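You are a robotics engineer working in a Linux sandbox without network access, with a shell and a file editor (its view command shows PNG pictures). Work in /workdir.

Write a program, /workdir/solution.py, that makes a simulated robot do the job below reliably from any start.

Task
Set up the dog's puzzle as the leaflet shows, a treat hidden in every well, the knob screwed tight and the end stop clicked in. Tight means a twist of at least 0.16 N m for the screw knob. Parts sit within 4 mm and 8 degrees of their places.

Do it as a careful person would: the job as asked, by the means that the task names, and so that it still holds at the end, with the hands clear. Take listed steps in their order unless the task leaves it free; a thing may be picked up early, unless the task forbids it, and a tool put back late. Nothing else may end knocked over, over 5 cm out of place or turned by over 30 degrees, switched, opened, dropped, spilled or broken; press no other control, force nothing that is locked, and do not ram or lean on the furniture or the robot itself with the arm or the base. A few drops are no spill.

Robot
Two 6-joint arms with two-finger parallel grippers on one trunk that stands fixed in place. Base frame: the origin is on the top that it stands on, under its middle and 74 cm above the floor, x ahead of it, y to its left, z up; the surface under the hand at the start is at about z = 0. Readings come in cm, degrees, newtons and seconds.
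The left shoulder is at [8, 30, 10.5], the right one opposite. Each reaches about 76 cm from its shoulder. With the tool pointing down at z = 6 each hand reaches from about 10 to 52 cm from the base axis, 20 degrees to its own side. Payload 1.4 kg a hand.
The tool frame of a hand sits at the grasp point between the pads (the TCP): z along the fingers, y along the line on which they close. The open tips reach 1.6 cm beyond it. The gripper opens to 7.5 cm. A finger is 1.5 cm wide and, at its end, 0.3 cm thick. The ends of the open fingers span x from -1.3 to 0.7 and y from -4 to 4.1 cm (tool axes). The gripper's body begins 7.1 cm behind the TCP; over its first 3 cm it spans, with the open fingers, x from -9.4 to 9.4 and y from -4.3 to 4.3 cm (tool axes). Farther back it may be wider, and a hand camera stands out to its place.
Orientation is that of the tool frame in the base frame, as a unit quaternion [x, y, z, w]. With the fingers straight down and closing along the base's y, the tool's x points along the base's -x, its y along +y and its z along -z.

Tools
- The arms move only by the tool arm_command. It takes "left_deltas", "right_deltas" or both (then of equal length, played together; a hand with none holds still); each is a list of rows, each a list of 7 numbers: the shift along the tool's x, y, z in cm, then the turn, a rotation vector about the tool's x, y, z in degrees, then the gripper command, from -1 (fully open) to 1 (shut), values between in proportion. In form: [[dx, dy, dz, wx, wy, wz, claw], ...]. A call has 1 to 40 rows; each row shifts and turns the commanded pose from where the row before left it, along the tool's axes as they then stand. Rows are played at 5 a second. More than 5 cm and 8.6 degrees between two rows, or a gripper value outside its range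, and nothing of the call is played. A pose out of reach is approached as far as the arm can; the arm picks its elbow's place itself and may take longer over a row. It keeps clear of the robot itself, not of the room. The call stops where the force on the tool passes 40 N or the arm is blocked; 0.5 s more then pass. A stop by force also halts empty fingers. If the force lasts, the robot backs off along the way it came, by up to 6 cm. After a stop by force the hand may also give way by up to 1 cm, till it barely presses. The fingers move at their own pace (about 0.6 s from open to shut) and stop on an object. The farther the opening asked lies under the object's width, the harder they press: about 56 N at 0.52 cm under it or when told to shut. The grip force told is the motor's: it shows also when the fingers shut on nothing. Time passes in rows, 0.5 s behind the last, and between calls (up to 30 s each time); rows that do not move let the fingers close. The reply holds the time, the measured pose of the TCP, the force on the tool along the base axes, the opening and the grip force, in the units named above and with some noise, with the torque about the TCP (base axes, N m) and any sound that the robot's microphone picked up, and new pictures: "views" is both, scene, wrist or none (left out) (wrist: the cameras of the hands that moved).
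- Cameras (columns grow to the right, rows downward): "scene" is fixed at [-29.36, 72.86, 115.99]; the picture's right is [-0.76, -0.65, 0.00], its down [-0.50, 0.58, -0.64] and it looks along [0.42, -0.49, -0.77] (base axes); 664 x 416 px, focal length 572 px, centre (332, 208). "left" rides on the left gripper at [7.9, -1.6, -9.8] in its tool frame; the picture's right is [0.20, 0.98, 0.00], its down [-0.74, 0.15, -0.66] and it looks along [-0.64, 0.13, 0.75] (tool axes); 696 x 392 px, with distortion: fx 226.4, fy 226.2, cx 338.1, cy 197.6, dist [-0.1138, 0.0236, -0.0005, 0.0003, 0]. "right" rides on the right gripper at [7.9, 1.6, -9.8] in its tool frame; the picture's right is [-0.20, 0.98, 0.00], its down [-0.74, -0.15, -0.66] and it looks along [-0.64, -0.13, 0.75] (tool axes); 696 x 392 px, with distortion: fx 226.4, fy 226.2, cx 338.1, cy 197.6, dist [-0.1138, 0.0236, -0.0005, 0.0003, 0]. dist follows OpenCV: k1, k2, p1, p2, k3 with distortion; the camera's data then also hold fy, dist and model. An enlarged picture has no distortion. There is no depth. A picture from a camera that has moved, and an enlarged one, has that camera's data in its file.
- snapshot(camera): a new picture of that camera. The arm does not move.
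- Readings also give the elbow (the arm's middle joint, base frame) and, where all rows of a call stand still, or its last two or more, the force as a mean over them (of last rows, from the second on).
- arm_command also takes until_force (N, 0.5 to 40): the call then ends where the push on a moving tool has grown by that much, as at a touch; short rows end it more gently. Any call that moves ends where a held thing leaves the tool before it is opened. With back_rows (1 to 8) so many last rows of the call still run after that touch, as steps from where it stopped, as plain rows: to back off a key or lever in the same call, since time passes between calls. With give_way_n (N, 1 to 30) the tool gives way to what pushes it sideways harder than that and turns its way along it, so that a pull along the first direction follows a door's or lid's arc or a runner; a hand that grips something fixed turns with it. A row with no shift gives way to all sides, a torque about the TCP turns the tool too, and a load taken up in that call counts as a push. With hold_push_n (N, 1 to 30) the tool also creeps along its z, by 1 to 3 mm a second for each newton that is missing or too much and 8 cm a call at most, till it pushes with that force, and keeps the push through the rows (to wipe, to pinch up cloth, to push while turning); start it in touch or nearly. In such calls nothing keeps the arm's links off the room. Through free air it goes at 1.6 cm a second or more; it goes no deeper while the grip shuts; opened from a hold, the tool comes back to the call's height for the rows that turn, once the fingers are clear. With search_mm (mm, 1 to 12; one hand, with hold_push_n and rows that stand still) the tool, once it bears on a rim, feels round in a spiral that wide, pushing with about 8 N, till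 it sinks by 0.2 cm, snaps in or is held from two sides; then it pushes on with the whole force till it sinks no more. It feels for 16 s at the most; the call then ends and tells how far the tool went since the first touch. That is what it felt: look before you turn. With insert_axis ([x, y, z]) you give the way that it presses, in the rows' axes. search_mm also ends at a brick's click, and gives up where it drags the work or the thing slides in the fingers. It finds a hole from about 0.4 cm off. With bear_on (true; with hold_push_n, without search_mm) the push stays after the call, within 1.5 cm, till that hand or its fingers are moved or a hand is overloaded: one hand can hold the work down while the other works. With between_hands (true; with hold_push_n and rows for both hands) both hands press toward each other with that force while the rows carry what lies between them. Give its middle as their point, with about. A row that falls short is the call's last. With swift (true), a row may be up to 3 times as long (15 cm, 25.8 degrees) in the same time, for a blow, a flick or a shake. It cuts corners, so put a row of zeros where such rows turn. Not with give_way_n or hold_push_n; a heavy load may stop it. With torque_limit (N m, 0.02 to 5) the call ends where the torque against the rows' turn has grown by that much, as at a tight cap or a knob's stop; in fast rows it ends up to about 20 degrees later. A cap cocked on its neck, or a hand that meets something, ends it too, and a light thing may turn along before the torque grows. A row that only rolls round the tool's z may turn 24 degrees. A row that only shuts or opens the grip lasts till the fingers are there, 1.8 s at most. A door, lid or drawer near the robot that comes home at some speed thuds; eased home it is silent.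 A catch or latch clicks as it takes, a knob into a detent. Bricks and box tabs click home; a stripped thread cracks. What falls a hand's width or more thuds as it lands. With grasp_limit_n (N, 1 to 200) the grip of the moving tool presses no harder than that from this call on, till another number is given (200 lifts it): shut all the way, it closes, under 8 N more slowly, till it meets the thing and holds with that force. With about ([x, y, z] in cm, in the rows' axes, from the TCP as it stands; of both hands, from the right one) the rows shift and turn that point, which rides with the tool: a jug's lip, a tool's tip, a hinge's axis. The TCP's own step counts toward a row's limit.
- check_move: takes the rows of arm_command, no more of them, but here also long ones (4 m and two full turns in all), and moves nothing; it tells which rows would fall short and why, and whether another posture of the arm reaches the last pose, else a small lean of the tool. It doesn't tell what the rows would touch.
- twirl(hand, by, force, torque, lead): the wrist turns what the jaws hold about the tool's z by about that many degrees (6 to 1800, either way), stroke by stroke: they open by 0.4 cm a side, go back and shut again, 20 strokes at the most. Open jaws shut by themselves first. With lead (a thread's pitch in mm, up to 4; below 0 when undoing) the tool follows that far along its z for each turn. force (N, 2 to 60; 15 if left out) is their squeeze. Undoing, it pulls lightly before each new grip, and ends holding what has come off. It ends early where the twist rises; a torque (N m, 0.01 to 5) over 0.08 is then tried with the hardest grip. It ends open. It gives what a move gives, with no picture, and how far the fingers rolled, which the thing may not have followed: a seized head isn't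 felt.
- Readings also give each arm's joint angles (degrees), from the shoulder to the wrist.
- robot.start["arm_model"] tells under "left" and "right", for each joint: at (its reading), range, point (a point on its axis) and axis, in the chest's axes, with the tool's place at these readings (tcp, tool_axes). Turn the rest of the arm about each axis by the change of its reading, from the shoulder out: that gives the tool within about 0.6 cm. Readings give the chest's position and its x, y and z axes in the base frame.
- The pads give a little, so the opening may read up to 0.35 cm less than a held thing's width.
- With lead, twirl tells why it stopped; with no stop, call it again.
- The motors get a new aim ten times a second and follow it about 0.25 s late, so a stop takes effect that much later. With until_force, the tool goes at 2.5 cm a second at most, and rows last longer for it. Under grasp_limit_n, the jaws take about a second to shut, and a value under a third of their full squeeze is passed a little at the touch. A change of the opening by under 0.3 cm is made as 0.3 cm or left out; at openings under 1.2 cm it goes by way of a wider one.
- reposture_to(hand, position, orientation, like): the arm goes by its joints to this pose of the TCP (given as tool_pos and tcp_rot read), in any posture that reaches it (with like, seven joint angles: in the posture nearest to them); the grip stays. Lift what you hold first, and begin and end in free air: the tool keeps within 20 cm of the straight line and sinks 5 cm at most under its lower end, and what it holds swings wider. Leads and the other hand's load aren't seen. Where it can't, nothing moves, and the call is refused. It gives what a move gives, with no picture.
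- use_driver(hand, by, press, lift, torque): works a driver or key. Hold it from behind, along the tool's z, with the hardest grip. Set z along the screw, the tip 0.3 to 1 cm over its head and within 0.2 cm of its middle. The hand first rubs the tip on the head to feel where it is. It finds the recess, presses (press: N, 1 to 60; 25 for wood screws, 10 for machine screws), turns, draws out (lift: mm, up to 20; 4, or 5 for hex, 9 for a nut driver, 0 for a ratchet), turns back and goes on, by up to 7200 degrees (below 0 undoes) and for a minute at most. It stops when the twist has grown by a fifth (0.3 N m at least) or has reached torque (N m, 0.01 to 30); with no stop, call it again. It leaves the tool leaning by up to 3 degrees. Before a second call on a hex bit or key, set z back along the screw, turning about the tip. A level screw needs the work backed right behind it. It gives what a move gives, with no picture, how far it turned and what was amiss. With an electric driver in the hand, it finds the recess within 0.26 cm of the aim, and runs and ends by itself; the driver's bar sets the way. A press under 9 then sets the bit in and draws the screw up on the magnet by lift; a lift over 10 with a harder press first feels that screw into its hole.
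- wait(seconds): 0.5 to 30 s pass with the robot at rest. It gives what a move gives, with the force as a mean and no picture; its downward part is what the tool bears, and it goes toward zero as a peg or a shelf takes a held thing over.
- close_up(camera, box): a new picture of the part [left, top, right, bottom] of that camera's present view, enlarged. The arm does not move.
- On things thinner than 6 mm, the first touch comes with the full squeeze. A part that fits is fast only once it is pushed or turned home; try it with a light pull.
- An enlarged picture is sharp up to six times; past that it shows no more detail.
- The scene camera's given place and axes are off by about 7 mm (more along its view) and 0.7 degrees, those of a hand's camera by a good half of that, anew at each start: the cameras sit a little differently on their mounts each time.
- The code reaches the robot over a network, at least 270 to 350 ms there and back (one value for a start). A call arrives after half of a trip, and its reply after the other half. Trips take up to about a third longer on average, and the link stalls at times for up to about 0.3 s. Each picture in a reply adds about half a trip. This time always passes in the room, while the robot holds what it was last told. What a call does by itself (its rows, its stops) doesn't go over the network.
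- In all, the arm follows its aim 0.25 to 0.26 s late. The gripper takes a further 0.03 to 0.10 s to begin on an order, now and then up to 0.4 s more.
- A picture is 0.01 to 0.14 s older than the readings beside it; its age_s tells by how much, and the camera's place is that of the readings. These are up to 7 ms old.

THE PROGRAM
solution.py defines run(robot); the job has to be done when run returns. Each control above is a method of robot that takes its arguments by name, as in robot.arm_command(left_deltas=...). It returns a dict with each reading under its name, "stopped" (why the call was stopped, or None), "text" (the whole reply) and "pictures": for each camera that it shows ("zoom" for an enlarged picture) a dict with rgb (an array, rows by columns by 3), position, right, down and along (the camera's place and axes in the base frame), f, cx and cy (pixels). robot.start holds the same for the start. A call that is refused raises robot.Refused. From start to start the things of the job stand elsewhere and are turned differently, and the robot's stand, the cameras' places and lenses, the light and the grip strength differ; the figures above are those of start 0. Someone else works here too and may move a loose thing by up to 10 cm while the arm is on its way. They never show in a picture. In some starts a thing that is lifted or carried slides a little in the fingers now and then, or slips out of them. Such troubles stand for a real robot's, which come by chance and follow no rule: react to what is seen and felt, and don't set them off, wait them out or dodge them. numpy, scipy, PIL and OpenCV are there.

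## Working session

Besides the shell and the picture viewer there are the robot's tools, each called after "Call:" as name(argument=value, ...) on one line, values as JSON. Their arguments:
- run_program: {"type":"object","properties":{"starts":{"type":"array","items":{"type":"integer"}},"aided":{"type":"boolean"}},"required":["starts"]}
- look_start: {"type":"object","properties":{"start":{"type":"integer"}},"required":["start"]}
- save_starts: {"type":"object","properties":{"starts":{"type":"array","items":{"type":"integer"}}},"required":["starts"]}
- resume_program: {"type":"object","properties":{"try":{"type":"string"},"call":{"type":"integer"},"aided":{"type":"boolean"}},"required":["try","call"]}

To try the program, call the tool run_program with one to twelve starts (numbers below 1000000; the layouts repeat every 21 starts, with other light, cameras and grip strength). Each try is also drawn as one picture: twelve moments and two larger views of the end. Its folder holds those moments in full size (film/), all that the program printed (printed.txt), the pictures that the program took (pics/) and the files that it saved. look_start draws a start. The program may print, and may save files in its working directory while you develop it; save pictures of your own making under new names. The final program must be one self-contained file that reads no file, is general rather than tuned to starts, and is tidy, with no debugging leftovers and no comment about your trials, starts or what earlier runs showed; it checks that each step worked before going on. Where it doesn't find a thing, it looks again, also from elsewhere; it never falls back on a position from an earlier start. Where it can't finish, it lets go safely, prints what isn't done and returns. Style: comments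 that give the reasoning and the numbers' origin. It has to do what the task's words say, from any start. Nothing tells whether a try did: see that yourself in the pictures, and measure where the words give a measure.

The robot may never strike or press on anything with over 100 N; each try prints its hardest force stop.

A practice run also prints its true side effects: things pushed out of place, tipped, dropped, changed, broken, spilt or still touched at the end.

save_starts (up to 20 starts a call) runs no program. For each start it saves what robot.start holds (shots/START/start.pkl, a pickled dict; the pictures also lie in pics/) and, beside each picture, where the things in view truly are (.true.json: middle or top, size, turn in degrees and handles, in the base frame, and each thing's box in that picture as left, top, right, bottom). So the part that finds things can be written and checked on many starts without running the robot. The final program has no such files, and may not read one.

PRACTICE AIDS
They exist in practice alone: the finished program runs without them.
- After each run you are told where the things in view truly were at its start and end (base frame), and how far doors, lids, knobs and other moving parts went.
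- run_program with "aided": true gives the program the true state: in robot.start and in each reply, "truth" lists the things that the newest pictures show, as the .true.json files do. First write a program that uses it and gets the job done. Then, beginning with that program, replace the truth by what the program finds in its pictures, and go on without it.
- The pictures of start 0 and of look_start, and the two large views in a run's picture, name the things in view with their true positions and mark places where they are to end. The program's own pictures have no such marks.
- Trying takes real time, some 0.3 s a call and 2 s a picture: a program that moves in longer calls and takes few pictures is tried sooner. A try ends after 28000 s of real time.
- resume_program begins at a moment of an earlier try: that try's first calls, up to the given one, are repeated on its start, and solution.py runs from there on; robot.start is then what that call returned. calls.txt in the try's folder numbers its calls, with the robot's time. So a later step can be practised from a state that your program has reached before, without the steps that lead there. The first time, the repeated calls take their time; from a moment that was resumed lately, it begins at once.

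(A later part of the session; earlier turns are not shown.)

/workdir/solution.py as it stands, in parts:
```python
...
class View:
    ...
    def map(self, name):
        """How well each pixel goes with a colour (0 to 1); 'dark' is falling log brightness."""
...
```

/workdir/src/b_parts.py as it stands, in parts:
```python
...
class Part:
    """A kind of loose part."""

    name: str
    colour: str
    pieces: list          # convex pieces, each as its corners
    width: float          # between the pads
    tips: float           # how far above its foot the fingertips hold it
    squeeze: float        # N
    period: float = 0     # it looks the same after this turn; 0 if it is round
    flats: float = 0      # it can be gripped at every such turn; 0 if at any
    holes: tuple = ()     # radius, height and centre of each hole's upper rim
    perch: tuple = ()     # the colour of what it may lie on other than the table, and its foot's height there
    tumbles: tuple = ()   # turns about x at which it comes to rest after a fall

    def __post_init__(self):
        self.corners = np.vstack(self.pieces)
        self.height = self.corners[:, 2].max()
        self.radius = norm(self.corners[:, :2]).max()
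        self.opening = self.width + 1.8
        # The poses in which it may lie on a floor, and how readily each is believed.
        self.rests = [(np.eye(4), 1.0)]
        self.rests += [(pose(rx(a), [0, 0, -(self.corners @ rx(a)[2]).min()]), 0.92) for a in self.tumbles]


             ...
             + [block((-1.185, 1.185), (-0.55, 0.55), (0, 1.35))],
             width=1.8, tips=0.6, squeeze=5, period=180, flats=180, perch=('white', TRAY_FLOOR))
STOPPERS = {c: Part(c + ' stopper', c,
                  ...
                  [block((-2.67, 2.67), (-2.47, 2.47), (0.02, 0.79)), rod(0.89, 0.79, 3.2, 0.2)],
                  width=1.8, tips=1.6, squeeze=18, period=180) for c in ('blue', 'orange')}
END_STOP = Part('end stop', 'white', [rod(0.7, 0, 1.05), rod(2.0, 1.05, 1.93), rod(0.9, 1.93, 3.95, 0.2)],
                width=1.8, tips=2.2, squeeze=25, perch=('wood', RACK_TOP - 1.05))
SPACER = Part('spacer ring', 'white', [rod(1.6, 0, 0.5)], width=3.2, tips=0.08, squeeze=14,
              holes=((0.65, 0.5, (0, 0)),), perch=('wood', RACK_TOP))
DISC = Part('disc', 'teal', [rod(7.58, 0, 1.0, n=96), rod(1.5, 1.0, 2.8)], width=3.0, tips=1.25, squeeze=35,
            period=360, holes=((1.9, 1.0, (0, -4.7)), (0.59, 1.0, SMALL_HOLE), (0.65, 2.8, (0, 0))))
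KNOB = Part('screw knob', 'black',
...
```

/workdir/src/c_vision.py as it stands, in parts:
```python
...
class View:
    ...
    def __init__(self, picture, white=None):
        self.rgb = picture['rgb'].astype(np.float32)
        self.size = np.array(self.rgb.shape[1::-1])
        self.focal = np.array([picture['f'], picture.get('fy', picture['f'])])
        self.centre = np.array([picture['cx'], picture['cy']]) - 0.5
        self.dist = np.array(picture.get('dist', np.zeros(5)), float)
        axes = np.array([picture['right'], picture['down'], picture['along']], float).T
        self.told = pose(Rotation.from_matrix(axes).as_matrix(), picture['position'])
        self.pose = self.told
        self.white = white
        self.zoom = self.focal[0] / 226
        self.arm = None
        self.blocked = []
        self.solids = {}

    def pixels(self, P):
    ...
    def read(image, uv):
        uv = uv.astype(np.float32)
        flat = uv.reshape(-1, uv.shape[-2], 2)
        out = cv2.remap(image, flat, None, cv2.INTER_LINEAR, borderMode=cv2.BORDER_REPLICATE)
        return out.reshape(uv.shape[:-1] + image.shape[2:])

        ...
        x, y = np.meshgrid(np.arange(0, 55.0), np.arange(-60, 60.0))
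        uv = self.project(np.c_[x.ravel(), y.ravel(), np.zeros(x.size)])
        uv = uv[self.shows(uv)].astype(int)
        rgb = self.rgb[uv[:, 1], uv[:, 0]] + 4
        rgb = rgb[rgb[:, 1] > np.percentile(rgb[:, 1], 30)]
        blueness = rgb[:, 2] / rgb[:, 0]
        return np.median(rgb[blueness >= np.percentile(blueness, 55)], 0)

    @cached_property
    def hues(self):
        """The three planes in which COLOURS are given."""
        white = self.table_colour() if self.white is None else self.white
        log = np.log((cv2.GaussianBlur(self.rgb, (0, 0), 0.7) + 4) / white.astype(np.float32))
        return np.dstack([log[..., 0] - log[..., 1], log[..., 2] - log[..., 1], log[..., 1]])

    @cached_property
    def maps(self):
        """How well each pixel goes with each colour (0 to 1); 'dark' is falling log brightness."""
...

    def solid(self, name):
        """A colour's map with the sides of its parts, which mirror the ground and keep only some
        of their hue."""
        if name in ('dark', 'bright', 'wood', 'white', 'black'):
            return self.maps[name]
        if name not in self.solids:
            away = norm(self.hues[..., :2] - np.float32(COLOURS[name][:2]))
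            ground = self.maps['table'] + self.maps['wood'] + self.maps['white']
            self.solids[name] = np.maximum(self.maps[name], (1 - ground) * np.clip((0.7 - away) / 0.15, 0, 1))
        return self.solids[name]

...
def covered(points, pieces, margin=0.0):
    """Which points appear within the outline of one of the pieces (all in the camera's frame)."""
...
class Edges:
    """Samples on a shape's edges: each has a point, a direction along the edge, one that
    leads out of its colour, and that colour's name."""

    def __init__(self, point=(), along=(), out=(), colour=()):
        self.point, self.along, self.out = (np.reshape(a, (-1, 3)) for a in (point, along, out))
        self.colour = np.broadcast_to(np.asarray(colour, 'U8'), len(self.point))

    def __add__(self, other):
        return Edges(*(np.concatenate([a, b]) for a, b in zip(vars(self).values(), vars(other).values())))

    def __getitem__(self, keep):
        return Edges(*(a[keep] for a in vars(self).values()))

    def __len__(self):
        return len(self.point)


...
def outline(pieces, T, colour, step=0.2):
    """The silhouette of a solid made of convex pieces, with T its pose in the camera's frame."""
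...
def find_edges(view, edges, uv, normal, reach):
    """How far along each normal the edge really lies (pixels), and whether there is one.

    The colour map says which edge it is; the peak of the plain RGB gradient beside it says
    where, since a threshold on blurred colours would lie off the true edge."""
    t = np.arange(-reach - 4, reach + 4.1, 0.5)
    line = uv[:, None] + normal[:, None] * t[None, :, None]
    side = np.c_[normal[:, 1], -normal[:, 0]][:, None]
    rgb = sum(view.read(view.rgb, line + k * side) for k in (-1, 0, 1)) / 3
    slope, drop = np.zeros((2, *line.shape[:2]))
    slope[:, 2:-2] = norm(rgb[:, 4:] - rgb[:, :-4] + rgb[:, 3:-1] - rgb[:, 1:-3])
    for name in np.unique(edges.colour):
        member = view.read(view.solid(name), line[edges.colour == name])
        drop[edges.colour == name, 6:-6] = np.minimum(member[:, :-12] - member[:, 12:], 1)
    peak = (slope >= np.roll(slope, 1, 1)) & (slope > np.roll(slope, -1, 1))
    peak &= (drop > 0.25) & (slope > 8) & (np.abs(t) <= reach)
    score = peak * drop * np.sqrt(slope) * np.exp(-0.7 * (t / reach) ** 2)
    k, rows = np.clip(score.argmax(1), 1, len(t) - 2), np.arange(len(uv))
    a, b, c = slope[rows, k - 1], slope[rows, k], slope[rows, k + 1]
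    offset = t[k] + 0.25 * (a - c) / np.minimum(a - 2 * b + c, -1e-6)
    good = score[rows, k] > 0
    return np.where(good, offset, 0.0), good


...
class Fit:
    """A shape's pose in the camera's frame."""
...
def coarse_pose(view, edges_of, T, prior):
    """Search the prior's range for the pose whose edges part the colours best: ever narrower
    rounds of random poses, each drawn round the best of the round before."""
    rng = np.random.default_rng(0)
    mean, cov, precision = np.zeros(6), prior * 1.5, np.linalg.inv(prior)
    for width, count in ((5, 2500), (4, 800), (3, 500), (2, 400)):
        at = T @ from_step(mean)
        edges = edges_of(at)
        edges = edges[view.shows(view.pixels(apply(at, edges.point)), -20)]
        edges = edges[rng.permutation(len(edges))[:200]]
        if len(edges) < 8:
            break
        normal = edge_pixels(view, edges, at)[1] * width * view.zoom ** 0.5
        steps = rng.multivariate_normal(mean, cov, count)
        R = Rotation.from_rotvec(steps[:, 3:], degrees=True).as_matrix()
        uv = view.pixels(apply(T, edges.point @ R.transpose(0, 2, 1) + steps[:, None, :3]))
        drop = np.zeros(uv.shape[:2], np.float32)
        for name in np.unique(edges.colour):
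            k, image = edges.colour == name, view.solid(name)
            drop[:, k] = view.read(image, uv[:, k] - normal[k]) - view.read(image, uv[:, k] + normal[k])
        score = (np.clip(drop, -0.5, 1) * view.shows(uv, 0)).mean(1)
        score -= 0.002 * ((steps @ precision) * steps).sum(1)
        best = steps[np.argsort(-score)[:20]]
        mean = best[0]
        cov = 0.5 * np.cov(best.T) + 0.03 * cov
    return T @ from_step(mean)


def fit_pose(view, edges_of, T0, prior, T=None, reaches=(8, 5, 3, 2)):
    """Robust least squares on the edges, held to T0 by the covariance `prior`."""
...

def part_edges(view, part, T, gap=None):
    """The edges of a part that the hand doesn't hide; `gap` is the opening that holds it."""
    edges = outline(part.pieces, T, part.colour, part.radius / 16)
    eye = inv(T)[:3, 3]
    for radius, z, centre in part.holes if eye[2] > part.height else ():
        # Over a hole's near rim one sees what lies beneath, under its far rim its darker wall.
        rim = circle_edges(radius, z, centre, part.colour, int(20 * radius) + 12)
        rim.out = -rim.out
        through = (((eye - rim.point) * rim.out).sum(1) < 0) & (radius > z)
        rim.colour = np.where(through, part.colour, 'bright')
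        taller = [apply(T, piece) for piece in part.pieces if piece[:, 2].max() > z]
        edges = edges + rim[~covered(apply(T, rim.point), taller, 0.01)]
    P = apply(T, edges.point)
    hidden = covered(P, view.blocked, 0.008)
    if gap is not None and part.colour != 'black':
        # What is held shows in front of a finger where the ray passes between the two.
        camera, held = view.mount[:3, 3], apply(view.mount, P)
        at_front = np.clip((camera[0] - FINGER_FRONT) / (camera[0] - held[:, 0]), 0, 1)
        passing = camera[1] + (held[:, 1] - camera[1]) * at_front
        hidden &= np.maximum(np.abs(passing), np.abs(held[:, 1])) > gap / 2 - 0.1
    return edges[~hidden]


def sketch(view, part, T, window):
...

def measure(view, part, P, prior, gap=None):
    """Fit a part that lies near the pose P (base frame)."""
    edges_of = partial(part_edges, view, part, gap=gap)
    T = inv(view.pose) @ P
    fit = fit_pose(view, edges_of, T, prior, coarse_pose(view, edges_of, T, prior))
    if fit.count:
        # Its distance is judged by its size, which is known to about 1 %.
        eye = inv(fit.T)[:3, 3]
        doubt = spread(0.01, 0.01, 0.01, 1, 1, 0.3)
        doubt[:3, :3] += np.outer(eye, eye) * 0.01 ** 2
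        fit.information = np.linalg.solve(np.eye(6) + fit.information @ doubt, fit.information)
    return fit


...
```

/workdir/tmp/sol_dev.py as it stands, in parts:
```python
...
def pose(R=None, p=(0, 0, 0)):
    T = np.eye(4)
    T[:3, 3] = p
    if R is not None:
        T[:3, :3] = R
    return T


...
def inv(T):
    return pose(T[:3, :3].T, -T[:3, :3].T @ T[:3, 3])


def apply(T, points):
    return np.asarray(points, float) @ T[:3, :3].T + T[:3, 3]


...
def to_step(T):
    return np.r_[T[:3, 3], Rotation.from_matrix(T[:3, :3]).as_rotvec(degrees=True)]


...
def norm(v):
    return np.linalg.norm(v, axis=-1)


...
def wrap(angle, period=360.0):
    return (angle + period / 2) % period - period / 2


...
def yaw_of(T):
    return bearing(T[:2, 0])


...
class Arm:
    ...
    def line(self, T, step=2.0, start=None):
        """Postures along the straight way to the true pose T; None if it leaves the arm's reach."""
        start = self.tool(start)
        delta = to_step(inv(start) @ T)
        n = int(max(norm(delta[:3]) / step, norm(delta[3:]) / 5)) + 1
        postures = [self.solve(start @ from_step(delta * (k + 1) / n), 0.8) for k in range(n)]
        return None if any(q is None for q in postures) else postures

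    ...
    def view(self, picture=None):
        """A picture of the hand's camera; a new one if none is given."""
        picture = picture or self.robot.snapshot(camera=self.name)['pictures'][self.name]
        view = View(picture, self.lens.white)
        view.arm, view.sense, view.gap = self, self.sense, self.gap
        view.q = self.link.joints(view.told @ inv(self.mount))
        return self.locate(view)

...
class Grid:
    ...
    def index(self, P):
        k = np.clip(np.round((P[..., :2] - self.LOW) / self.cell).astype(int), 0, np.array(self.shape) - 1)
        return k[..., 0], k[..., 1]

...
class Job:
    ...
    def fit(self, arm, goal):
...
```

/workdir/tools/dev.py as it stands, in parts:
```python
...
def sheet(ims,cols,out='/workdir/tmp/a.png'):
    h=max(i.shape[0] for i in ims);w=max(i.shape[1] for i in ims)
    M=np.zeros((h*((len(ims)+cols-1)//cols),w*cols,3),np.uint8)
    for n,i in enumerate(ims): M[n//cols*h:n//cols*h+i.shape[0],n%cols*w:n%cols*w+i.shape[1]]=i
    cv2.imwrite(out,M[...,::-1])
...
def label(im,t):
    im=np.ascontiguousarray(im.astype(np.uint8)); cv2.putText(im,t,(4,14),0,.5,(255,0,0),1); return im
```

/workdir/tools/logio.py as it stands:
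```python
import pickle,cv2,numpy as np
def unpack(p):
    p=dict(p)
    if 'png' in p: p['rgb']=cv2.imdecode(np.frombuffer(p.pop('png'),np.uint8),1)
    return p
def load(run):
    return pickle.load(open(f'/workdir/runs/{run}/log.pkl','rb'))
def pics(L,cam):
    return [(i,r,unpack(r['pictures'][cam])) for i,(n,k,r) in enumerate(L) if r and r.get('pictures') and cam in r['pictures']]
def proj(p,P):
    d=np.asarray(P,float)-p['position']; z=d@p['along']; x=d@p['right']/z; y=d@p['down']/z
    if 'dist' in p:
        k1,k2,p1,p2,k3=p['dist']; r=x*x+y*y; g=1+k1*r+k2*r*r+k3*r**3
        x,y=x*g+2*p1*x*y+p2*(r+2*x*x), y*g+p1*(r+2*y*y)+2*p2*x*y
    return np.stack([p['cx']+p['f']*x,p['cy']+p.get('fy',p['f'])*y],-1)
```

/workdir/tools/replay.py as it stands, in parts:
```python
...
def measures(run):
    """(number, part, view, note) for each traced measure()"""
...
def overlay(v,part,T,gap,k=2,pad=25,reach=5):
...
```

View /workdir/tmp/a.png

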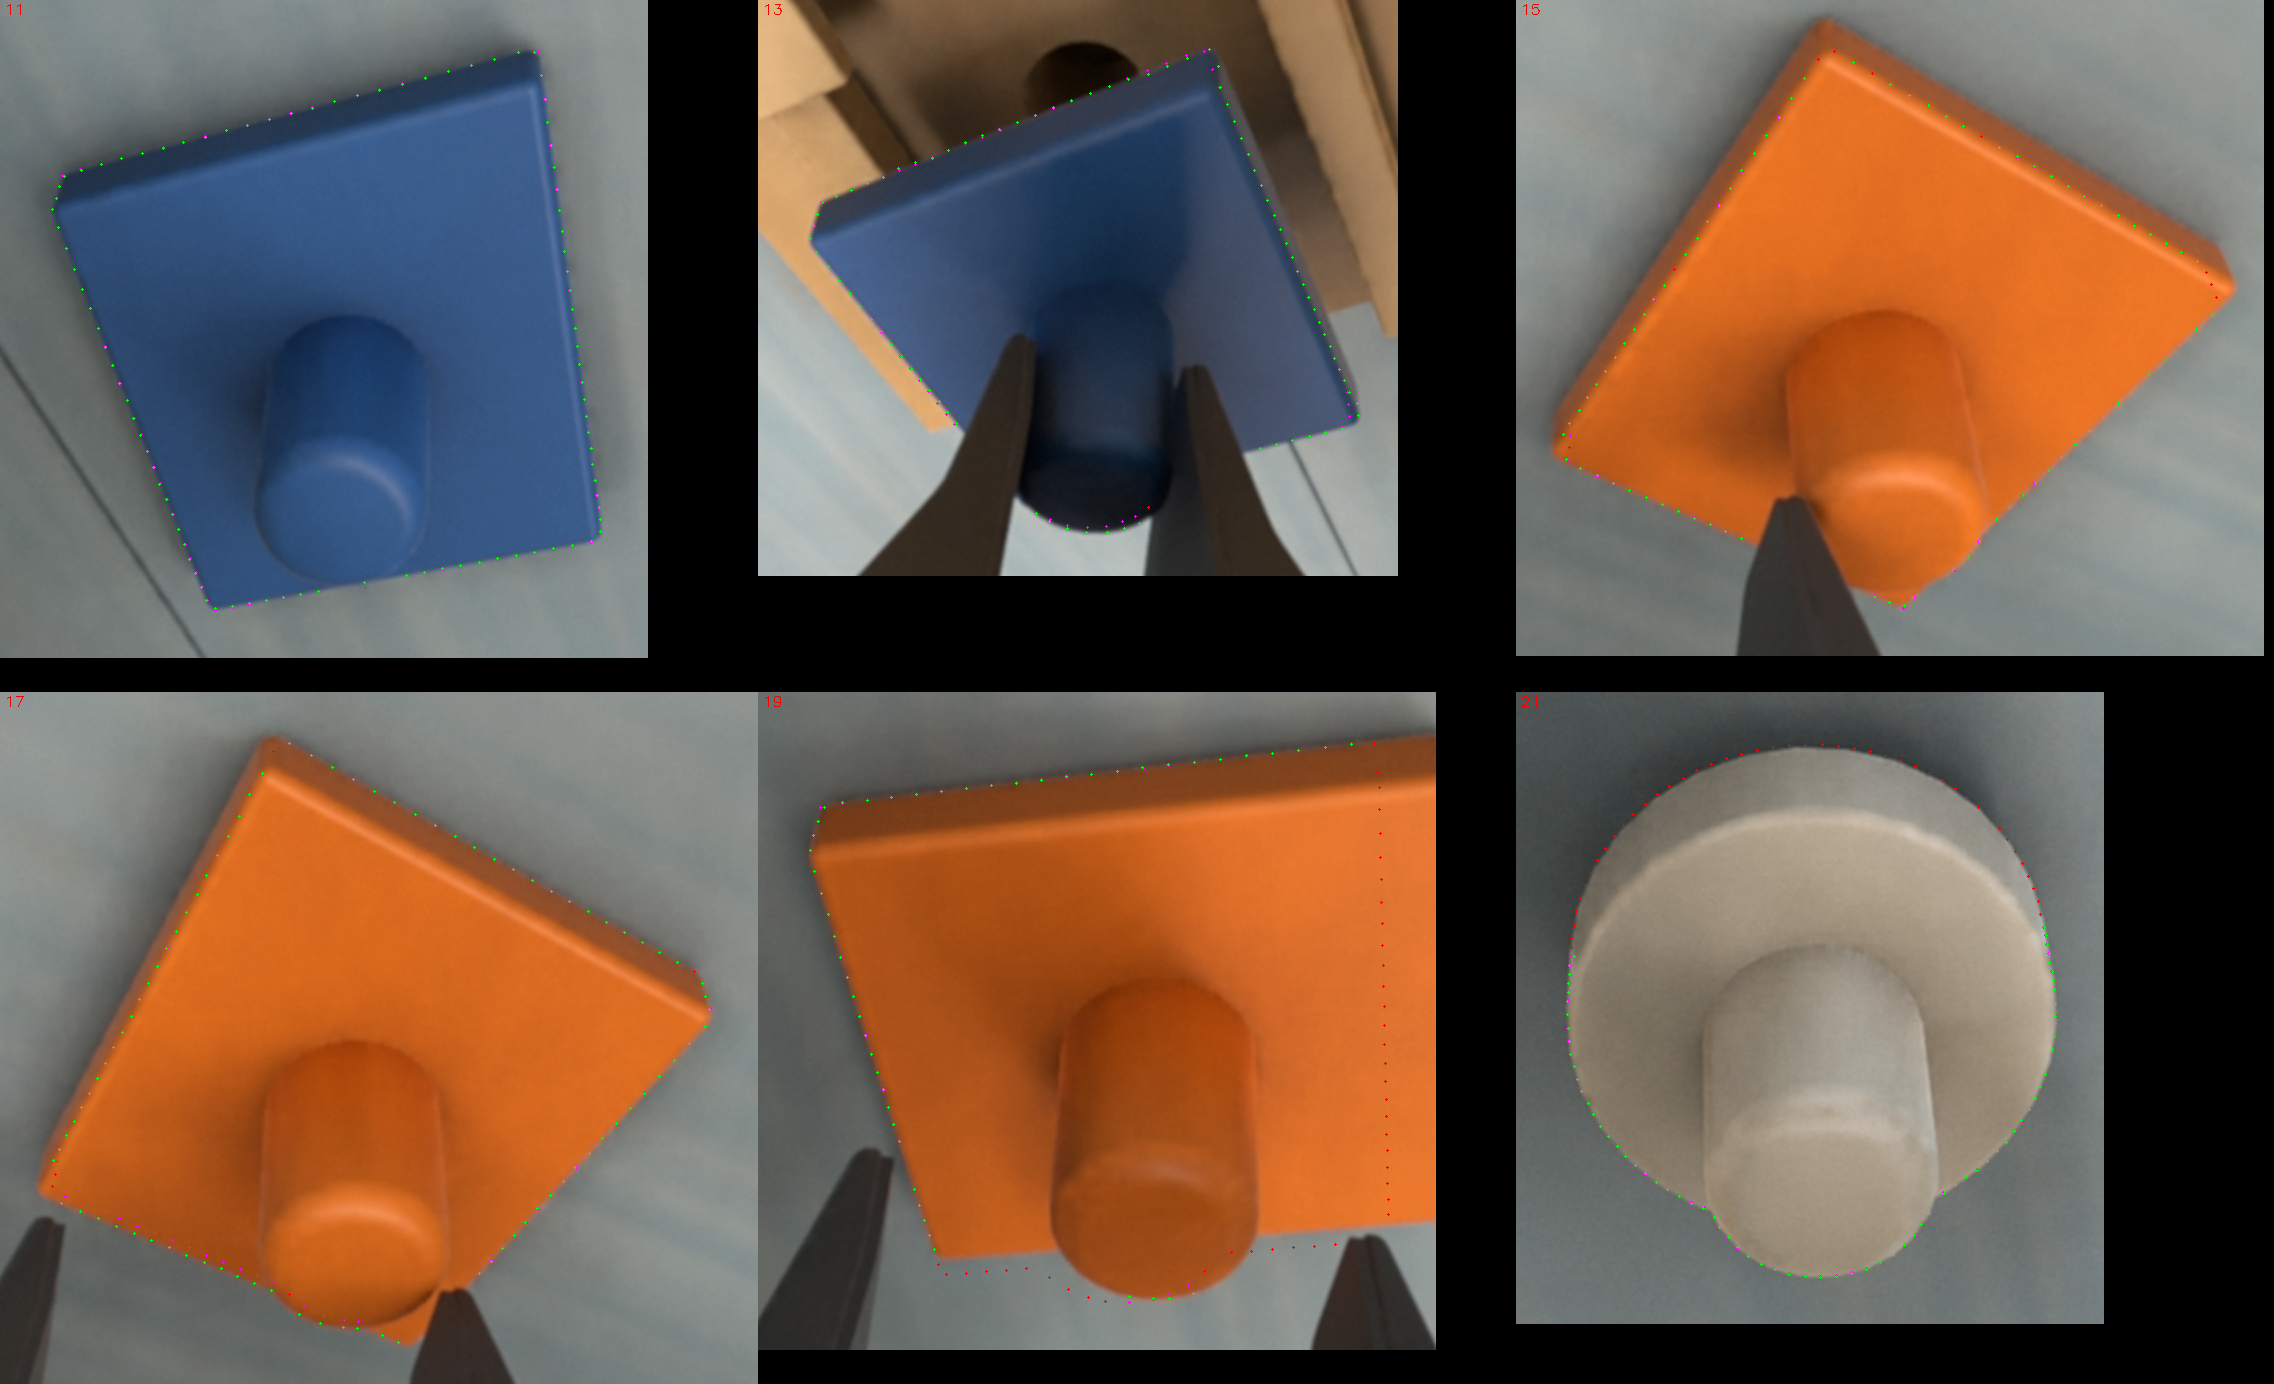

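```bash
cd /workdir && python3 - <<'E'
import re
p='src/c_vision.py'; s=open(p).read()
a=s.index("    def solid(self, name):"); b=s.index("    @cached_property\n    def free")
s=s[:a]+s[b:]
s=s.replace("        self.solids = {}\n","")
s=s.replace('''    """Samples on a shape's edges: each has a point, a direction along the edge, one that
    leads out of its colour, and that colour's name."""

    def __init__(self, point=(), along=(), out=(), colour=()):
        self.point, self.along, self.out = (np.reshape(a, (-1, 3)) for a in (point, along, out))
        self.colour = np.broadcast_to(np.asarray(colour, 'U8'), len(self.point))
''','''    """Samples on a shape's edges: each has a point, a direction along the edge, one that
    leads out of its colour, and that colour's name. A wall mirrors the ground and may lose its
    colour, so at the edges of a wall any step in the picture counts."""

    def __init__(self, point=(), along=(), out=(), colour=(), wall=False):
        self.point, self.along, self.out = (np.reshape(a, (-1, 3)) for a in (point, along, out))
        self.colour = np.broadcast_to(np.asarray(colour, 'U8'), len(self.point))
        self.wall = np.broadcast_to(wall, len(self.point))
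''')
s=s.replace('''        member = view.read(view.solid(name), line[edges.colour == name])
        drop[edges.colour == name, 6:-6] = np.minimum(member[:, :-12] - member[:, 12:], 1)
''','''        member = view.read(view.maps[name], line[edges.colour == name])
        drop[edges.colour == name, 6:-6] = np.minimum(member[:, :-12] - member[:, 12:], 1)
    drop[edges.wall] = 0.7 + 0.3 * drop[edges.wall]
''')
s=s.replace('''        drop = np.zeros(uv.shape[:2], np.float32)
        for name in np.unique(edges.colour):
            k, image = edges.colour == name, view.solid(name)
            drop[:, k] = view.read(image, uv[:, k] - normal[k]) - view.read(image, uv[:, k] + normal[k])
''','''        def step_in(image, k):
            return view.read(image, uv[:, k] - normal[k]) - view.read(image, uv[:, k] + normal[k])

        drop = np.zeros(uv.shape[:2], np.float32)
        for name in np.unique(edges.colour):
            drop[:, edges.colour == name] = step_in(view.maps[name], edges.colour == name)
        if edges.wall.any():
            plain = 0.7 * np.tanh(norm(step_in(view.rgb, edges.wall)) / 40)
            drop[:, edges.wall] = np.maximum(drop[:, edges.wall], plain)
''')
s=s.replace('''    edges = outline(part.pieces, T, part.colour, part.radius / 16)
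    eye = inv(T)[:3, 3]
''','''    edges = outline(part.pieces, T, part.colour, part.radius / 16)
    eye = inv(T)[:3, 3]
    if part.face and eye[2] > part.height:
        # The walls under its main face that are turned to the camera have an upper edge too.
        faces = [piece[np.isclose(piece[:, 2], part.face)] for piece in part.pieces
                 if np.isclose(piece[:, 2].max(), part.face)]
        taller = [apply(T, piece) for piece in part.pieces if piece[:, 2].max() > part.face + 0.01]
        crease = outline(faces, T, part.colour, part.radius / 16)
        edges += crease[(crease.out[:, 2] < 0) & ~covered(apply(T, crease.point), taller, 0.01)]
        edges.wall = (edges.point[:, 2] < part.face + 0.01) & (edges.out[:, 2] < 0.02)
        # The two edges of a wall that shows less than 6 pixels high can't be told apart.
        high = -edges.out[:, 2] * min(part.face, 1.0) * view.focal[0] / norm(eye)
        edges = edges[~(edges.wall & (high > 1.5) & (high < 6))]
''')
s=s.replace("def measure(view, part, P, prior, gap=None):","def measure(view, part, P, prior, gap=None):")
s=s.replace("    fit = fit_pose(view, edges_of, T, prior, coarse_pose(view, edges_of, T, prior))\n    if fit.count:","    fit = fit_pose(view, edges_of, T, prior, coarse_pose(view, edges_of, T, prior), (6, 4, 3, 2))\n    if fit.count:")
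s=s.replace("\n\n\n\ndef part_edges","\n\n\ndef part_edges")
open(p,'w').write(s)
p='src/b_parts.py'; s=open(p).read()
s=s.replace("    holes: tuple = ()     #","    face: float = 0       # the height of its widest flat face, if that shows a sharp edge\n    holes: tuple = ()     #")
s=s.replace("period=180, flats=180, perch","period=180, flats=180, face=1.35, perch")
s=s.replace("squeeze=18, period=180) for c","squeeze=18, period=180, face=0.79) for c")
s=s.replace("squeeze=25, perch","squeeze=25, face=1.93, perch")
s=s.replace("tips=0.08, squeeze=14,","tips=0.08, squeeze=14, face=0.5,")
s=s.replace("period=360, holes","period=360, face=1.0, holes")
open(p,'w').write(s)
E
cat > tmp/t4.py <<'E'
import sys,time; sys.path[:0]=['/workdir/tools','/workdir/tmp']
from replay import *
ims=[]; want=list(map(int,sys.argv[2:]))
def vs(part,P,truth):
    c=[t for t in truth or [] if part.name in t['name'] and 'centre' in t]
    if not c: return None
    m=apply(P,[0,0,part.height/2]); t=min(c,key=lambda t:norm(m-t['centre']))
    return (m-t['centre']).round(2), round(float(wrap(yaw_of(P)-t['yaw'],part.period)),1) if part.period else 0
for n,part,v,k in measures(sys.argv[1]):
    if n in want or not want:
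        t=time.time(); f=measure(v,part,k['P'],k['prior'],k['gap'])
        print(n,part.name,'%d/%d'%(f.count,f.expected),to_step(inv(k['P'])@v.pose@f.T).round(2),'z%.2f'%(v.pose@f.T)[2,3],vs(part,v.pose@f.T,k['truth']),'%.1fs'%(time.time()-t))
        if want: ims.append(label(overlay(v,part,f.T,k['gap']),str(n)))
if ims: sheet([cv2.resize(i,None,fx=.7,fy=.7,interpolation=cv2.INTER_AREA) for i in ims],3)
E
python3 tmp/t4.py 010_start0
```

```text
2 treat 149/157 [-0.12 -0.07 -0.05 -0.02  0.06  3.17] z0.35 (array([-0.63, -0.08, -0.07]), 0.2) 0.2s
3 treat 73/79 [-0.17  0.02  0.    0.3  -2.13  0.12] z5.20 (array([-0.96,  0.18, -0.03]), 0.2) 0.1s
4 treat 65/142 [-0.03  0.09 -0.04 -0.58 -3.3   0.75] z1.21 (array([-0.94,  0.02, -0.02]), -0.2) 0.2s
5 treat 134/151 [ 0.08  0.01 -0.01 -0.09 -0.21  0.66] z0.39 (array([-0.51, -0.2 , -0.03]), 0.7) 0.2s
6 treat 80/98 [-0.26  0.04 -0.32  0.38  1.97 -0.33] z5.29 (array([-0.82,  0.2 , -0.44]), -0.4) 0.1s
7 treat 84/144 [-0.15  0.14  0.01  0.35  2.64 -0.32] z1.26 (array([-0.86, -0.1 ,  0.03]), 0.8) 0.2s
8 treat 153/161 [ 0.01 -0.   -0.07 -0.05 -0.03  4.01] z0.33 (array([-0.53, -0.23, -0.1 ]), 1.0) 0.2s
9 treat 81/92 [-0.27  0.04 -0.24  0.03  1.94  0.07] z5.93 (array([-0.86,  0.3 , -0.39]), 0.5) 0.1s
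10 treat 100/143 [-0.05  0.01 -0.29 -0.51 -0.62  0.02] z0.96 (array([-0.99,  0.11, -0.26]), 0.1) 0.2s
11 blue slide 132/138 [ 0.02 -0.    0.04 -0.42  0.19 -3.23] z0.04 (array([-1.06,  0.2 ,  0.04]), 0.8) 0.1s
12 blue slide 118/140 [-0.24 -0.31 -1.14  0.01  0.16 -3.28] z-1.14 (array([-0.79,  0.46, -1.14]), -89.3) 0.1s
13 blue slide 109/125 [ 0.04 -0.03 -0.05 -0.43  0.07 -0.18] z5.48 (array([-0.74, -0.08, -0.02]), 0.8) 0.1s
14 blue slide 0/21 [-0. -0. -0. -0.  0.  0.] z3.30 (array([-1.03, 11.72, -0.  ]), 1.2) 0.1s
15 orange slide 128/132 [-0.04 -0.03 -0.07  0.14  0.31 -1.76] z-0.07 (array([-1.2 ,  0.08, -0.07]), 0.2) 0.2s
16 orange slide 87/135 [ 0.45 -0.34 -1.01 -0.05 -0.15 -1.9 ] z-1.01 (array([-0.83,  0.57, -1.01]), -89.9) 0.1s
17 orange slide 131/135 [-0.29 -0.27  0.07  0.22  0.44  0.25] z-0.08 (array([-1.28,  0.08, -0.08]), 0.3) 0.2s
18 orange slide 44/94 [-0.37  0.17 -0.08  0.01  0.01  0.19] z-0.23 (array([-1.16, -0.01, -0.23]), -89.7) 0.1s
19 orange slide 74/115 [ 0.45 -0.3  -0.55  0.06  0.21  0.23] z-0.87 (array([-0.81,  0.82, -0.87]), -89.8) 0.1s
20 orange slide 111/119 [ 0.19  0.27  0.35 -0.21 -0.09  0.27] z0.03 (array([-1.32,  0.11,  0.03]), 0.3) 0.1s
21 end stop 151/152 [ 0.05  0.15 -0.06  0.14 -0.06  0.  ] z-0.06 None 0.2s
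22 end stop 79/117 [-0.01  0.33 -0.02 17.68 -0.02  0.01] z5.41 None 0.1s
23 disc 190/191 [ 0.07 -0.06  0.01  0.04 -0.03 -0.93] z0.01 (array([-1.21, -0.1 ,  0.01]), 0.1) 0.2s
24 disc 159/171 [-0.02 -0.03  0.07 -0.3  -0.02  0.  ] z9.06 (array([-0.95, -0.08, -0.04]), 0.3) 0.1s
25 disc 172/189 [-0.02  0.03 -0.55  0.13 -0.05  0.36] z3.25 (array([-0.97, -0.07, -0.05]), 0.6) 0.2s
26 screw knob 114/133 [-0.02 -0.03 -0.06 -0.01  0.02  3.58] z-0.06 None 0.1s
27 screw knob 115/133 [-0.01  0.06 -0.05 -0.07  0.02  0.14] z-0.07 None 0.1s
28 screw knob 114/133 [-0.14 -0.04  0.01  0.11  0.02  0.43] z-0.04 None 0.1s
29 screw knob 69/76 [-0.    0.02 -0.09  0.05 -0.11 -0.46] z9.22 None 0.1s
30 screw knob 119/133 [ 0.01  0.    0.69 -0.59 -0.03 -5.32] z7.31 None 0.1s
31 locking peg 193/206 [ 0.01 -0.01 -0.04  0.06 -0.26 -0.  ] z-0.04 None 0.2s
32 locking peg 116/116 [ 0.06  0.03 -0.08  0.94 -1.56  0.03] z6.22 None 0.1s
```

```bash
cd /workdir && python3 tmp/t4.py 010_start0 3 6 10 13 22 21
```

```text
3 treat 73/79 [-0.17  0.02  0.    0.3  -2.13  0.12] z5.20 (array([-0.96,  0.18, -0.03]), 0.2) 0.1s
6 treat 80/98 [-0.26  0.04 -0.32  0.38  1.97 -0.33] z5.29 (array([-0.82,  0.2 , -0.44]), -0.4) 0.2s
10 treat 100/143 [-0.05  0.01 -0.29 -0.51 -0.62  0.02] z0.96 (array([-0.99,  0.11, -0.26]), 0.1) 0.2s
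13 blue slide 109/125 [ 0.04 -0.03 -0.05 -0.43  0.07 -0.18] z5.48 (array([-0.74, -0.08, -0.02]), 0.8) 0.1s
21 end stop 151/152 [ 0.05  0.15 -0.06  0.14 -0.06  0.  ] z-0.06 None 0.2s
22 end stop 79/117 [-0.01  0.33 -0.02 17.68 -0.02  0.01] z5.41 None 0.2s
```

View /workdir/tmp/a.png

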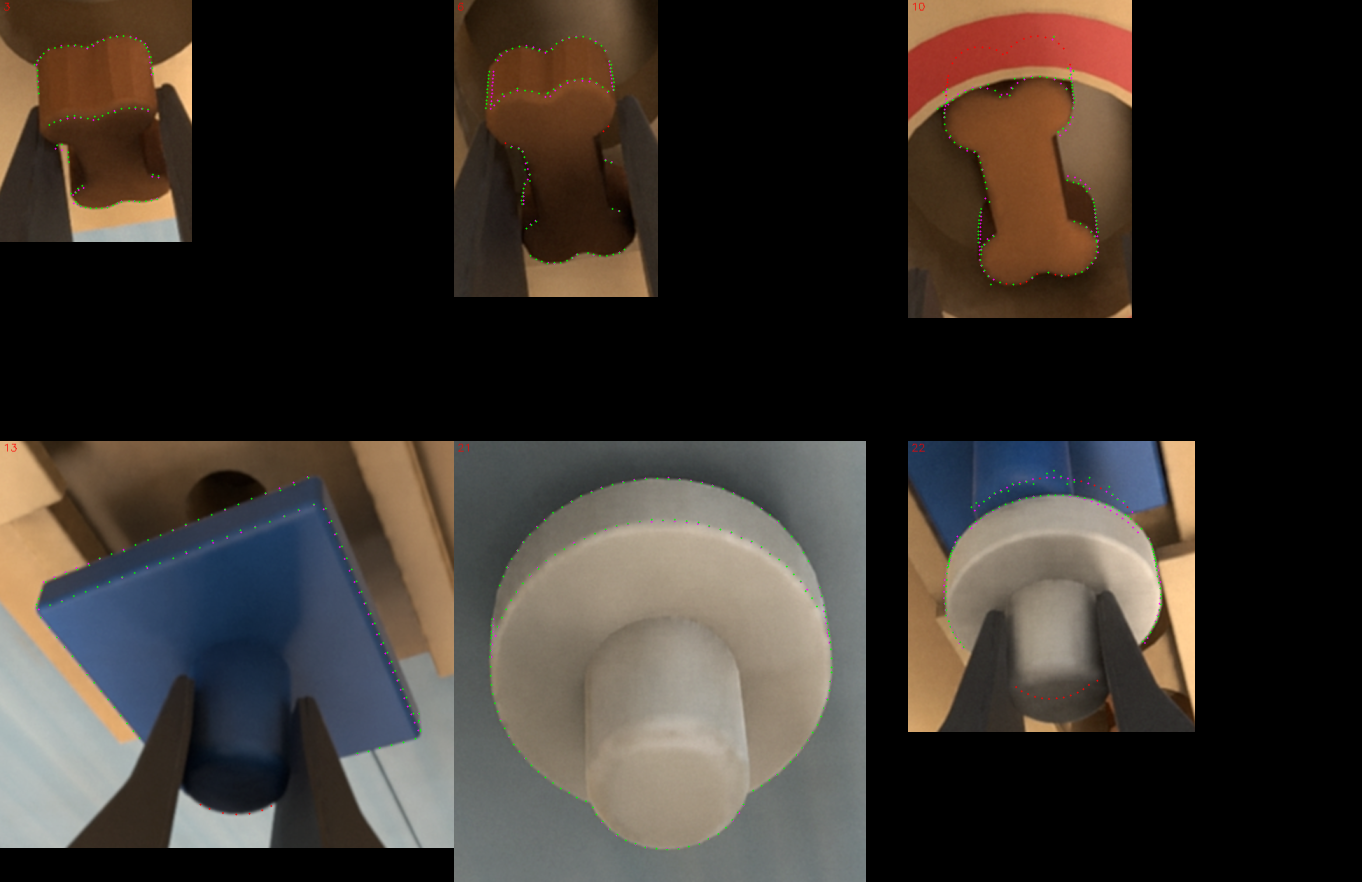

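```bash
cd /workdir && python3 - <<'E'
import sys; sys.path[:0]=['tools']
from logio import *
L=[x for x in load('010_start0') if x[0]!='note']
for i in (205,206,207,208,114):
    n,k,r=L[i]; print(i,n,{a:b for a,b in k.items() if 'deltas' not in a}); print('\n'.join(l for l in r['text'].split('\n') if not l.startswith(('right','chest')))[:1100]); print()
st=L[0][2]; print(st['arm_model']['left']['range'])
E
grep -n "side effects\|moving parts\|went" -i runs/010_start0/*.txt | grep -v dbg | head; ls runs/010_start0
```

```text
205 arm_command {}
time: 559.0
left_tool_pos: [29.34, 14.03, 9.41]
left_tcp_rot: [0.16, 0.987, -0.014, 0.029]
left_contact_force: [0.7, 0.5, 1.7]
left_torque: [0.02, 0.04, -0.03]
left_finger_gap: 3.13
left_grasp_force: 16.2
left_joint angles: [32.1, 8.6, 0.0, 101.9, 65.9, 89.8, 13.7]
left_elbow: [11.0, 26.8, 36.58]
left joints allow a turn about the tool's z of: [140.0, -110.0]
stops so far: 1, the hardest at 40 N

206 twirl {'hand': 'left', 'by': 1500, 'force': 20, 'torque': 0.25, 'lead': 1.25}
time: 619.9
left_tool_pos: [28.99, 13.47, 8.22]
left_tcp_rot: [0.987, 0.157, 0.02, 0.012]
left_contact_force: [0.7, -0.3, 1.8]
left_mean force: [0.56, 0.17, 1.49]
left_torque: [0.08, 0.07, 0.02]
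left_finger_gap: 7.51
left_grasp_force: 0.0
left_joint angles: [44.3, -4.0, 0.0, 118.7, 62.8, 91.1, -117.7]
left_elbow: [6.1, 29.89, 36.81]
stops so far: 1, the hardest at 40 N
fingers rolled: 123.0
strokes: 5

207 twirl {'hand': 'left', 'by': 1500, 'force': 20, 'torque': 0.25, 'lead': 1.25}
time: 682.5
left_tool_pos: [28.49, 13.21, 8.06]
left_tcp_rot: [0.989, 0.143, 0.02, -0.002]
left_contact_force: [-0.4, 0.8, 1.3]
left_mean force: [-0.14, -0.02, 0.67]
left_torque: [0.06, 0.06, 0.05]
left_finger_gap: 7.49
left_grasp_force: 0.0
left_joint angles: [45.9, -3.4, 0.0, 118.5, 63.7, 92.0, -117.6]
left_elbow: [6.3, 29.7, 36.88]
stops so far: 1, the hardest at 40 N
fingers rolled: 3.0
strokes: 3

208 twirl {'hand': 'left', 'by': 1500, 'force': 20, 'torque': 0.25, 'lead': 1.25}
time: 749.0
left_tool_pos: [28.33, 13.12, 7.34]
left_tcp_rot: [0.99, 0.137, 0.025, -0.005]
left_contact_force: [-0.7, 0.7, 0.3]
left_mean force: [0.23, -0.2, 1.43]
left_torque: [0.05, 0.03, 0.03]
left_finger_gap: 7.49
left_grasp_force: 0.1
left_joint angles: [46.7, -3.2, 0.0, 120.2, 61.9, 92.7, -117.6]
left_elbow: [6.3, 29.62, 36.9]
stops so far: 1, the hardest at 40 N
fingers rolled: 3.0
strokes: 3

114 arm_command {'hold_push_n': 6, 'insert_axis': [0.20990076401461347, 0.004430778733129923, 0.9777126558789652], 'search_mm': 4}
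time: 330.0
left_tool_pos: [24.29, -13.65, 7.1]
left_tcp_rot: [0.89, 0.43, -0.113, 0.1]
left_contact_force: [-2.9, 4.9, 7.4]
left_mean force: [-1.03, 1.07, 8.38]
left_torque: [0.13, 0.24, -0.02]
left_finger_gap: 1.69
left_grasp_force: 15.9
left_joint angles: [67.5, 40.2, 0.0, 61.7, 65.7, 77.8, -59.6]
left_elbow: [13.31, 12.41, 30.69]
left joints allow a turn about the tool's z of: [50.0, -180.0]
the left tool went since the first touch: [0.0, -0.03, -0.22]

[[-148.0, 173.0], [-88.0, 118.0], [0.0, 0.0], [2.0, 175.0], [-88.0, 88.0], [2.0, 178.0], [-118.0, 118.0]]
calls.txt
dbg
dbg.txt
film
film.png
log.pkl
pics
printed.txt
solution.py
```

```bash
cd /workdir && python3 - <<'E'
p='src/c_vision.py'; s=open(p).read()
s=s.replace('''        self.blocked = []
''','''        self.blocked = []
        self.sunk = None   # tells which points (base frame) the board hides
''',1)
s=s.replace('''        hidden &= np.maximum(np.abs(passing), np.abs(held[:, 1])) > gap / 2 - 0.1
''','''        hidden &= np.maximum(np.abs(passing), np.abs(held[:, 1])) > gap / 2 - 0.1
    if view.sunk:
        hidden |= view.sunk(apply(view.pose, P))
''')
s=s.replace('''    fit = fit_pose(view, edges_of, T, prior, coarse_pose(view, edges_of, T, prior), (6, 4, 3, 2))
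''','''    # A wide search can mistake one rim for another, so narrow ones have their say first.
    fit = Fit(T)
    for width in (0.1, 0.35, 1.0):
        start = coarse_pose(view, edges_of, T, prior * width ** 2)
        fit = max(fit, fit_pose(view, edges_of, T, prior, start, (6, 4, 3, 2)), key=lambda f: f.count * f.share)
        if fit.share > 0.88:
            break
''')
s=s.replace('''            plain = 0.7 * np.tanh(norm(step_in(view.rgb, edges.wall)) / 40)
            drop[:, edges.wall] = np.maximum(drop[:, edges.wall], plain)
''','''            drop[:, edges.wall] = 0.8 * np.tanh(norm(step_in(view.rgb, edges.wall)) / 30)
''')
open(p,'w').write(s)
E
python3 tmp/t4.py 010_start0 | cut -c1-130
```

```text
2 treat 146/156 [-0.03 -0.08  0.03 -0.01 -0.08  2.99] z0.43 (array([-0.7 , -0.05,  0.  ]), -0.0) 0.2s
3 treat 73/78 [-0.17  0.02 -0.    0.27 -2.11  0.12] z5.20 (array([-0.96,  0.19, -0.03]), 0.2) 0.1s
4 treat 73/146 [-0.23  0.09 -0.23 -0.14 -0.9   0.49] z1.02 (array([-0.95,  0.19, -0.21]), -0.4) 0.5s
5 treat 133/151 [ 0.07  0.01 -0.03 -0.07 -0.14  0.77] z0.37 (array([-0.5 , -0.21, -0.05]), 0.8) 0.3s
6 treat 85/98 [-0.27  0.04 -0.34  0.3   2.24 -0.1 ] z5.27 (array([-0.82,  0.21, -0.45]), -0.2) 0.4s
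7 treat 84/144 [-0.15  0.14  0.02  0.62  3.29 -0.32] z1.27 (array([-0.86, -0.1 ,  0.05]), 0.8) 0.5s
8 treat 157/161 [ 0.01 -0.01 -0.08 -0.21 -0.07  3.72] z0.32 (array([-0.53, -0.23, -0.1 ]), 0.7) 0.2s
9 treat 81/92 [-0.28  0.04 -0.24  0.03  1.95  0.07] z5.93 (array([-0.86,  0.3 , -0.4 ]), 0.5) 0.2s
10 treat 102/144 [-0.04  0.01 -0.27 -0.29 -0.73  0.18] z0.98 (array([-0.99,  0.11, -0.24]), 0.2) 0.5s
11 blue slide 131/138 [-0.    0.    0.06 -0.2   0.25 -3.32] z0.06 (array([-1.06,  0.17,  0.06]), 0.7) 0.1s
12 blue slide 73/119 [ 0.25  0.19  0.16 -0.11  0.01 -3.23] z0.16 (array([-1.32,  0.  ,  0.16]), -89.2) 0.4s
13 blue slide 90/101 [ 0.01  0.01 -0.   -0.64  0.27 -0.21] z5.52 (array([-0.7 , -0.05,  0.02]), 0.8) 0.1s
14 blue slide 0/0 [-0. -0. -0.  0.  0.  0.] z3.30 (array([-1.03, 11.72, -0.  ]), 1.2) 0.1s
15 orange slide 127/132 [-0.04 -0.03 -0.07  0.14  0.31 -1.75] z-0.07 (array([-1.2 ,  0.08, -0.07]), 0.3) 0.1s
16 orange slide 110/135 [ 0.04  0.11 -0.42  0.03 -0.07 -1.86] z-0.42 (array([-1.28,  0.16, -0.42]), -89.9) 0.4s
17 orange slide 131/135 [-0.29 -0.27  0.07  0.22  0.44  0.26] z-0.08 (array([-1.28,  0.08, -0.08]), 0.3) 0.3s
18 orange slide 82/135 [-0.06  0.04 -0.02  0.    0.01  0.18] z-0.17 (array([-1.02,  0.29, -0.17]), -89.8) 0.4s
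19 orange slide 74/115 [ 0.45 -0.3  -0.55  0.06  0.19  0.24] z-0.87 (array([-0.81,  0.82, -0.87]), -89.8) 0.3s
20 orange slide 97/119 [0.18 0.2  0.33 0.15 0.43 0.37] z0.00 (array([-1.33,  0.19,  0.  ]), 0.4) 0.3s
21 end stop 151/152 [ 0.05  0.15 -0.06  0.15 -0.06  0.  ] z-0.06 None 0.2s
22 end stop 107/135 [-0.01 -0.22 -0.   -5.    0.11 -0.01] z5.42 None 0.4s
23 disc 190/191 [ 0.07 -0.06  0.01  0.04 -0.03 -0.93] z0.01 (array([-1.21, -0.1 ,  0.01]), 0.1) 0.2s
24 disc 159/171 [-0.02 -0.03  0.07 -0.3  -0.02  0.01] z9.06 (array([-0.95, -0.08, -0.04]), 0.3) 0.2s
25 disc 172/189 [-0.02  0.03 -0.55  0.13 -0.05  0.36] z3.25 (array([-0.97, -0.07, -0.05]), 0.6) 0.2s
26 screw knob 114/133 [-0.02 -0.03 -0.06 -0.01  0.02  3.58] z-0.06 None 0.3s
27 screw knob 115/133 [-0.01  0.06 -0.05 -0.06  0.02  0.13] z-0.07 None 0.3s
28 screw knob 114/133 [-0.14 -0.04  0.01  0.11  0.02  0.43] z-0.04 None 0.3s
29 screw knob 69/76 [-0.    0.02 -0.09  0.05 -0.1  -0.48] z9.22 None 0.1s
30 screw knob 119/133 [ 0.01  0.    0.69 -0.59 -0.03 -5.33] z7.31 None 0.2s
31 locking peg 194/206 [ 0.01 -0.01 -0.04  0.07 -0.28 -0.  ] z-0.04 None 0.2s
32 locking peg 116/116 [ 0.06  0.03 -0.08  0.94 -1.55  0.03] z6.22 None 0.1s
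```

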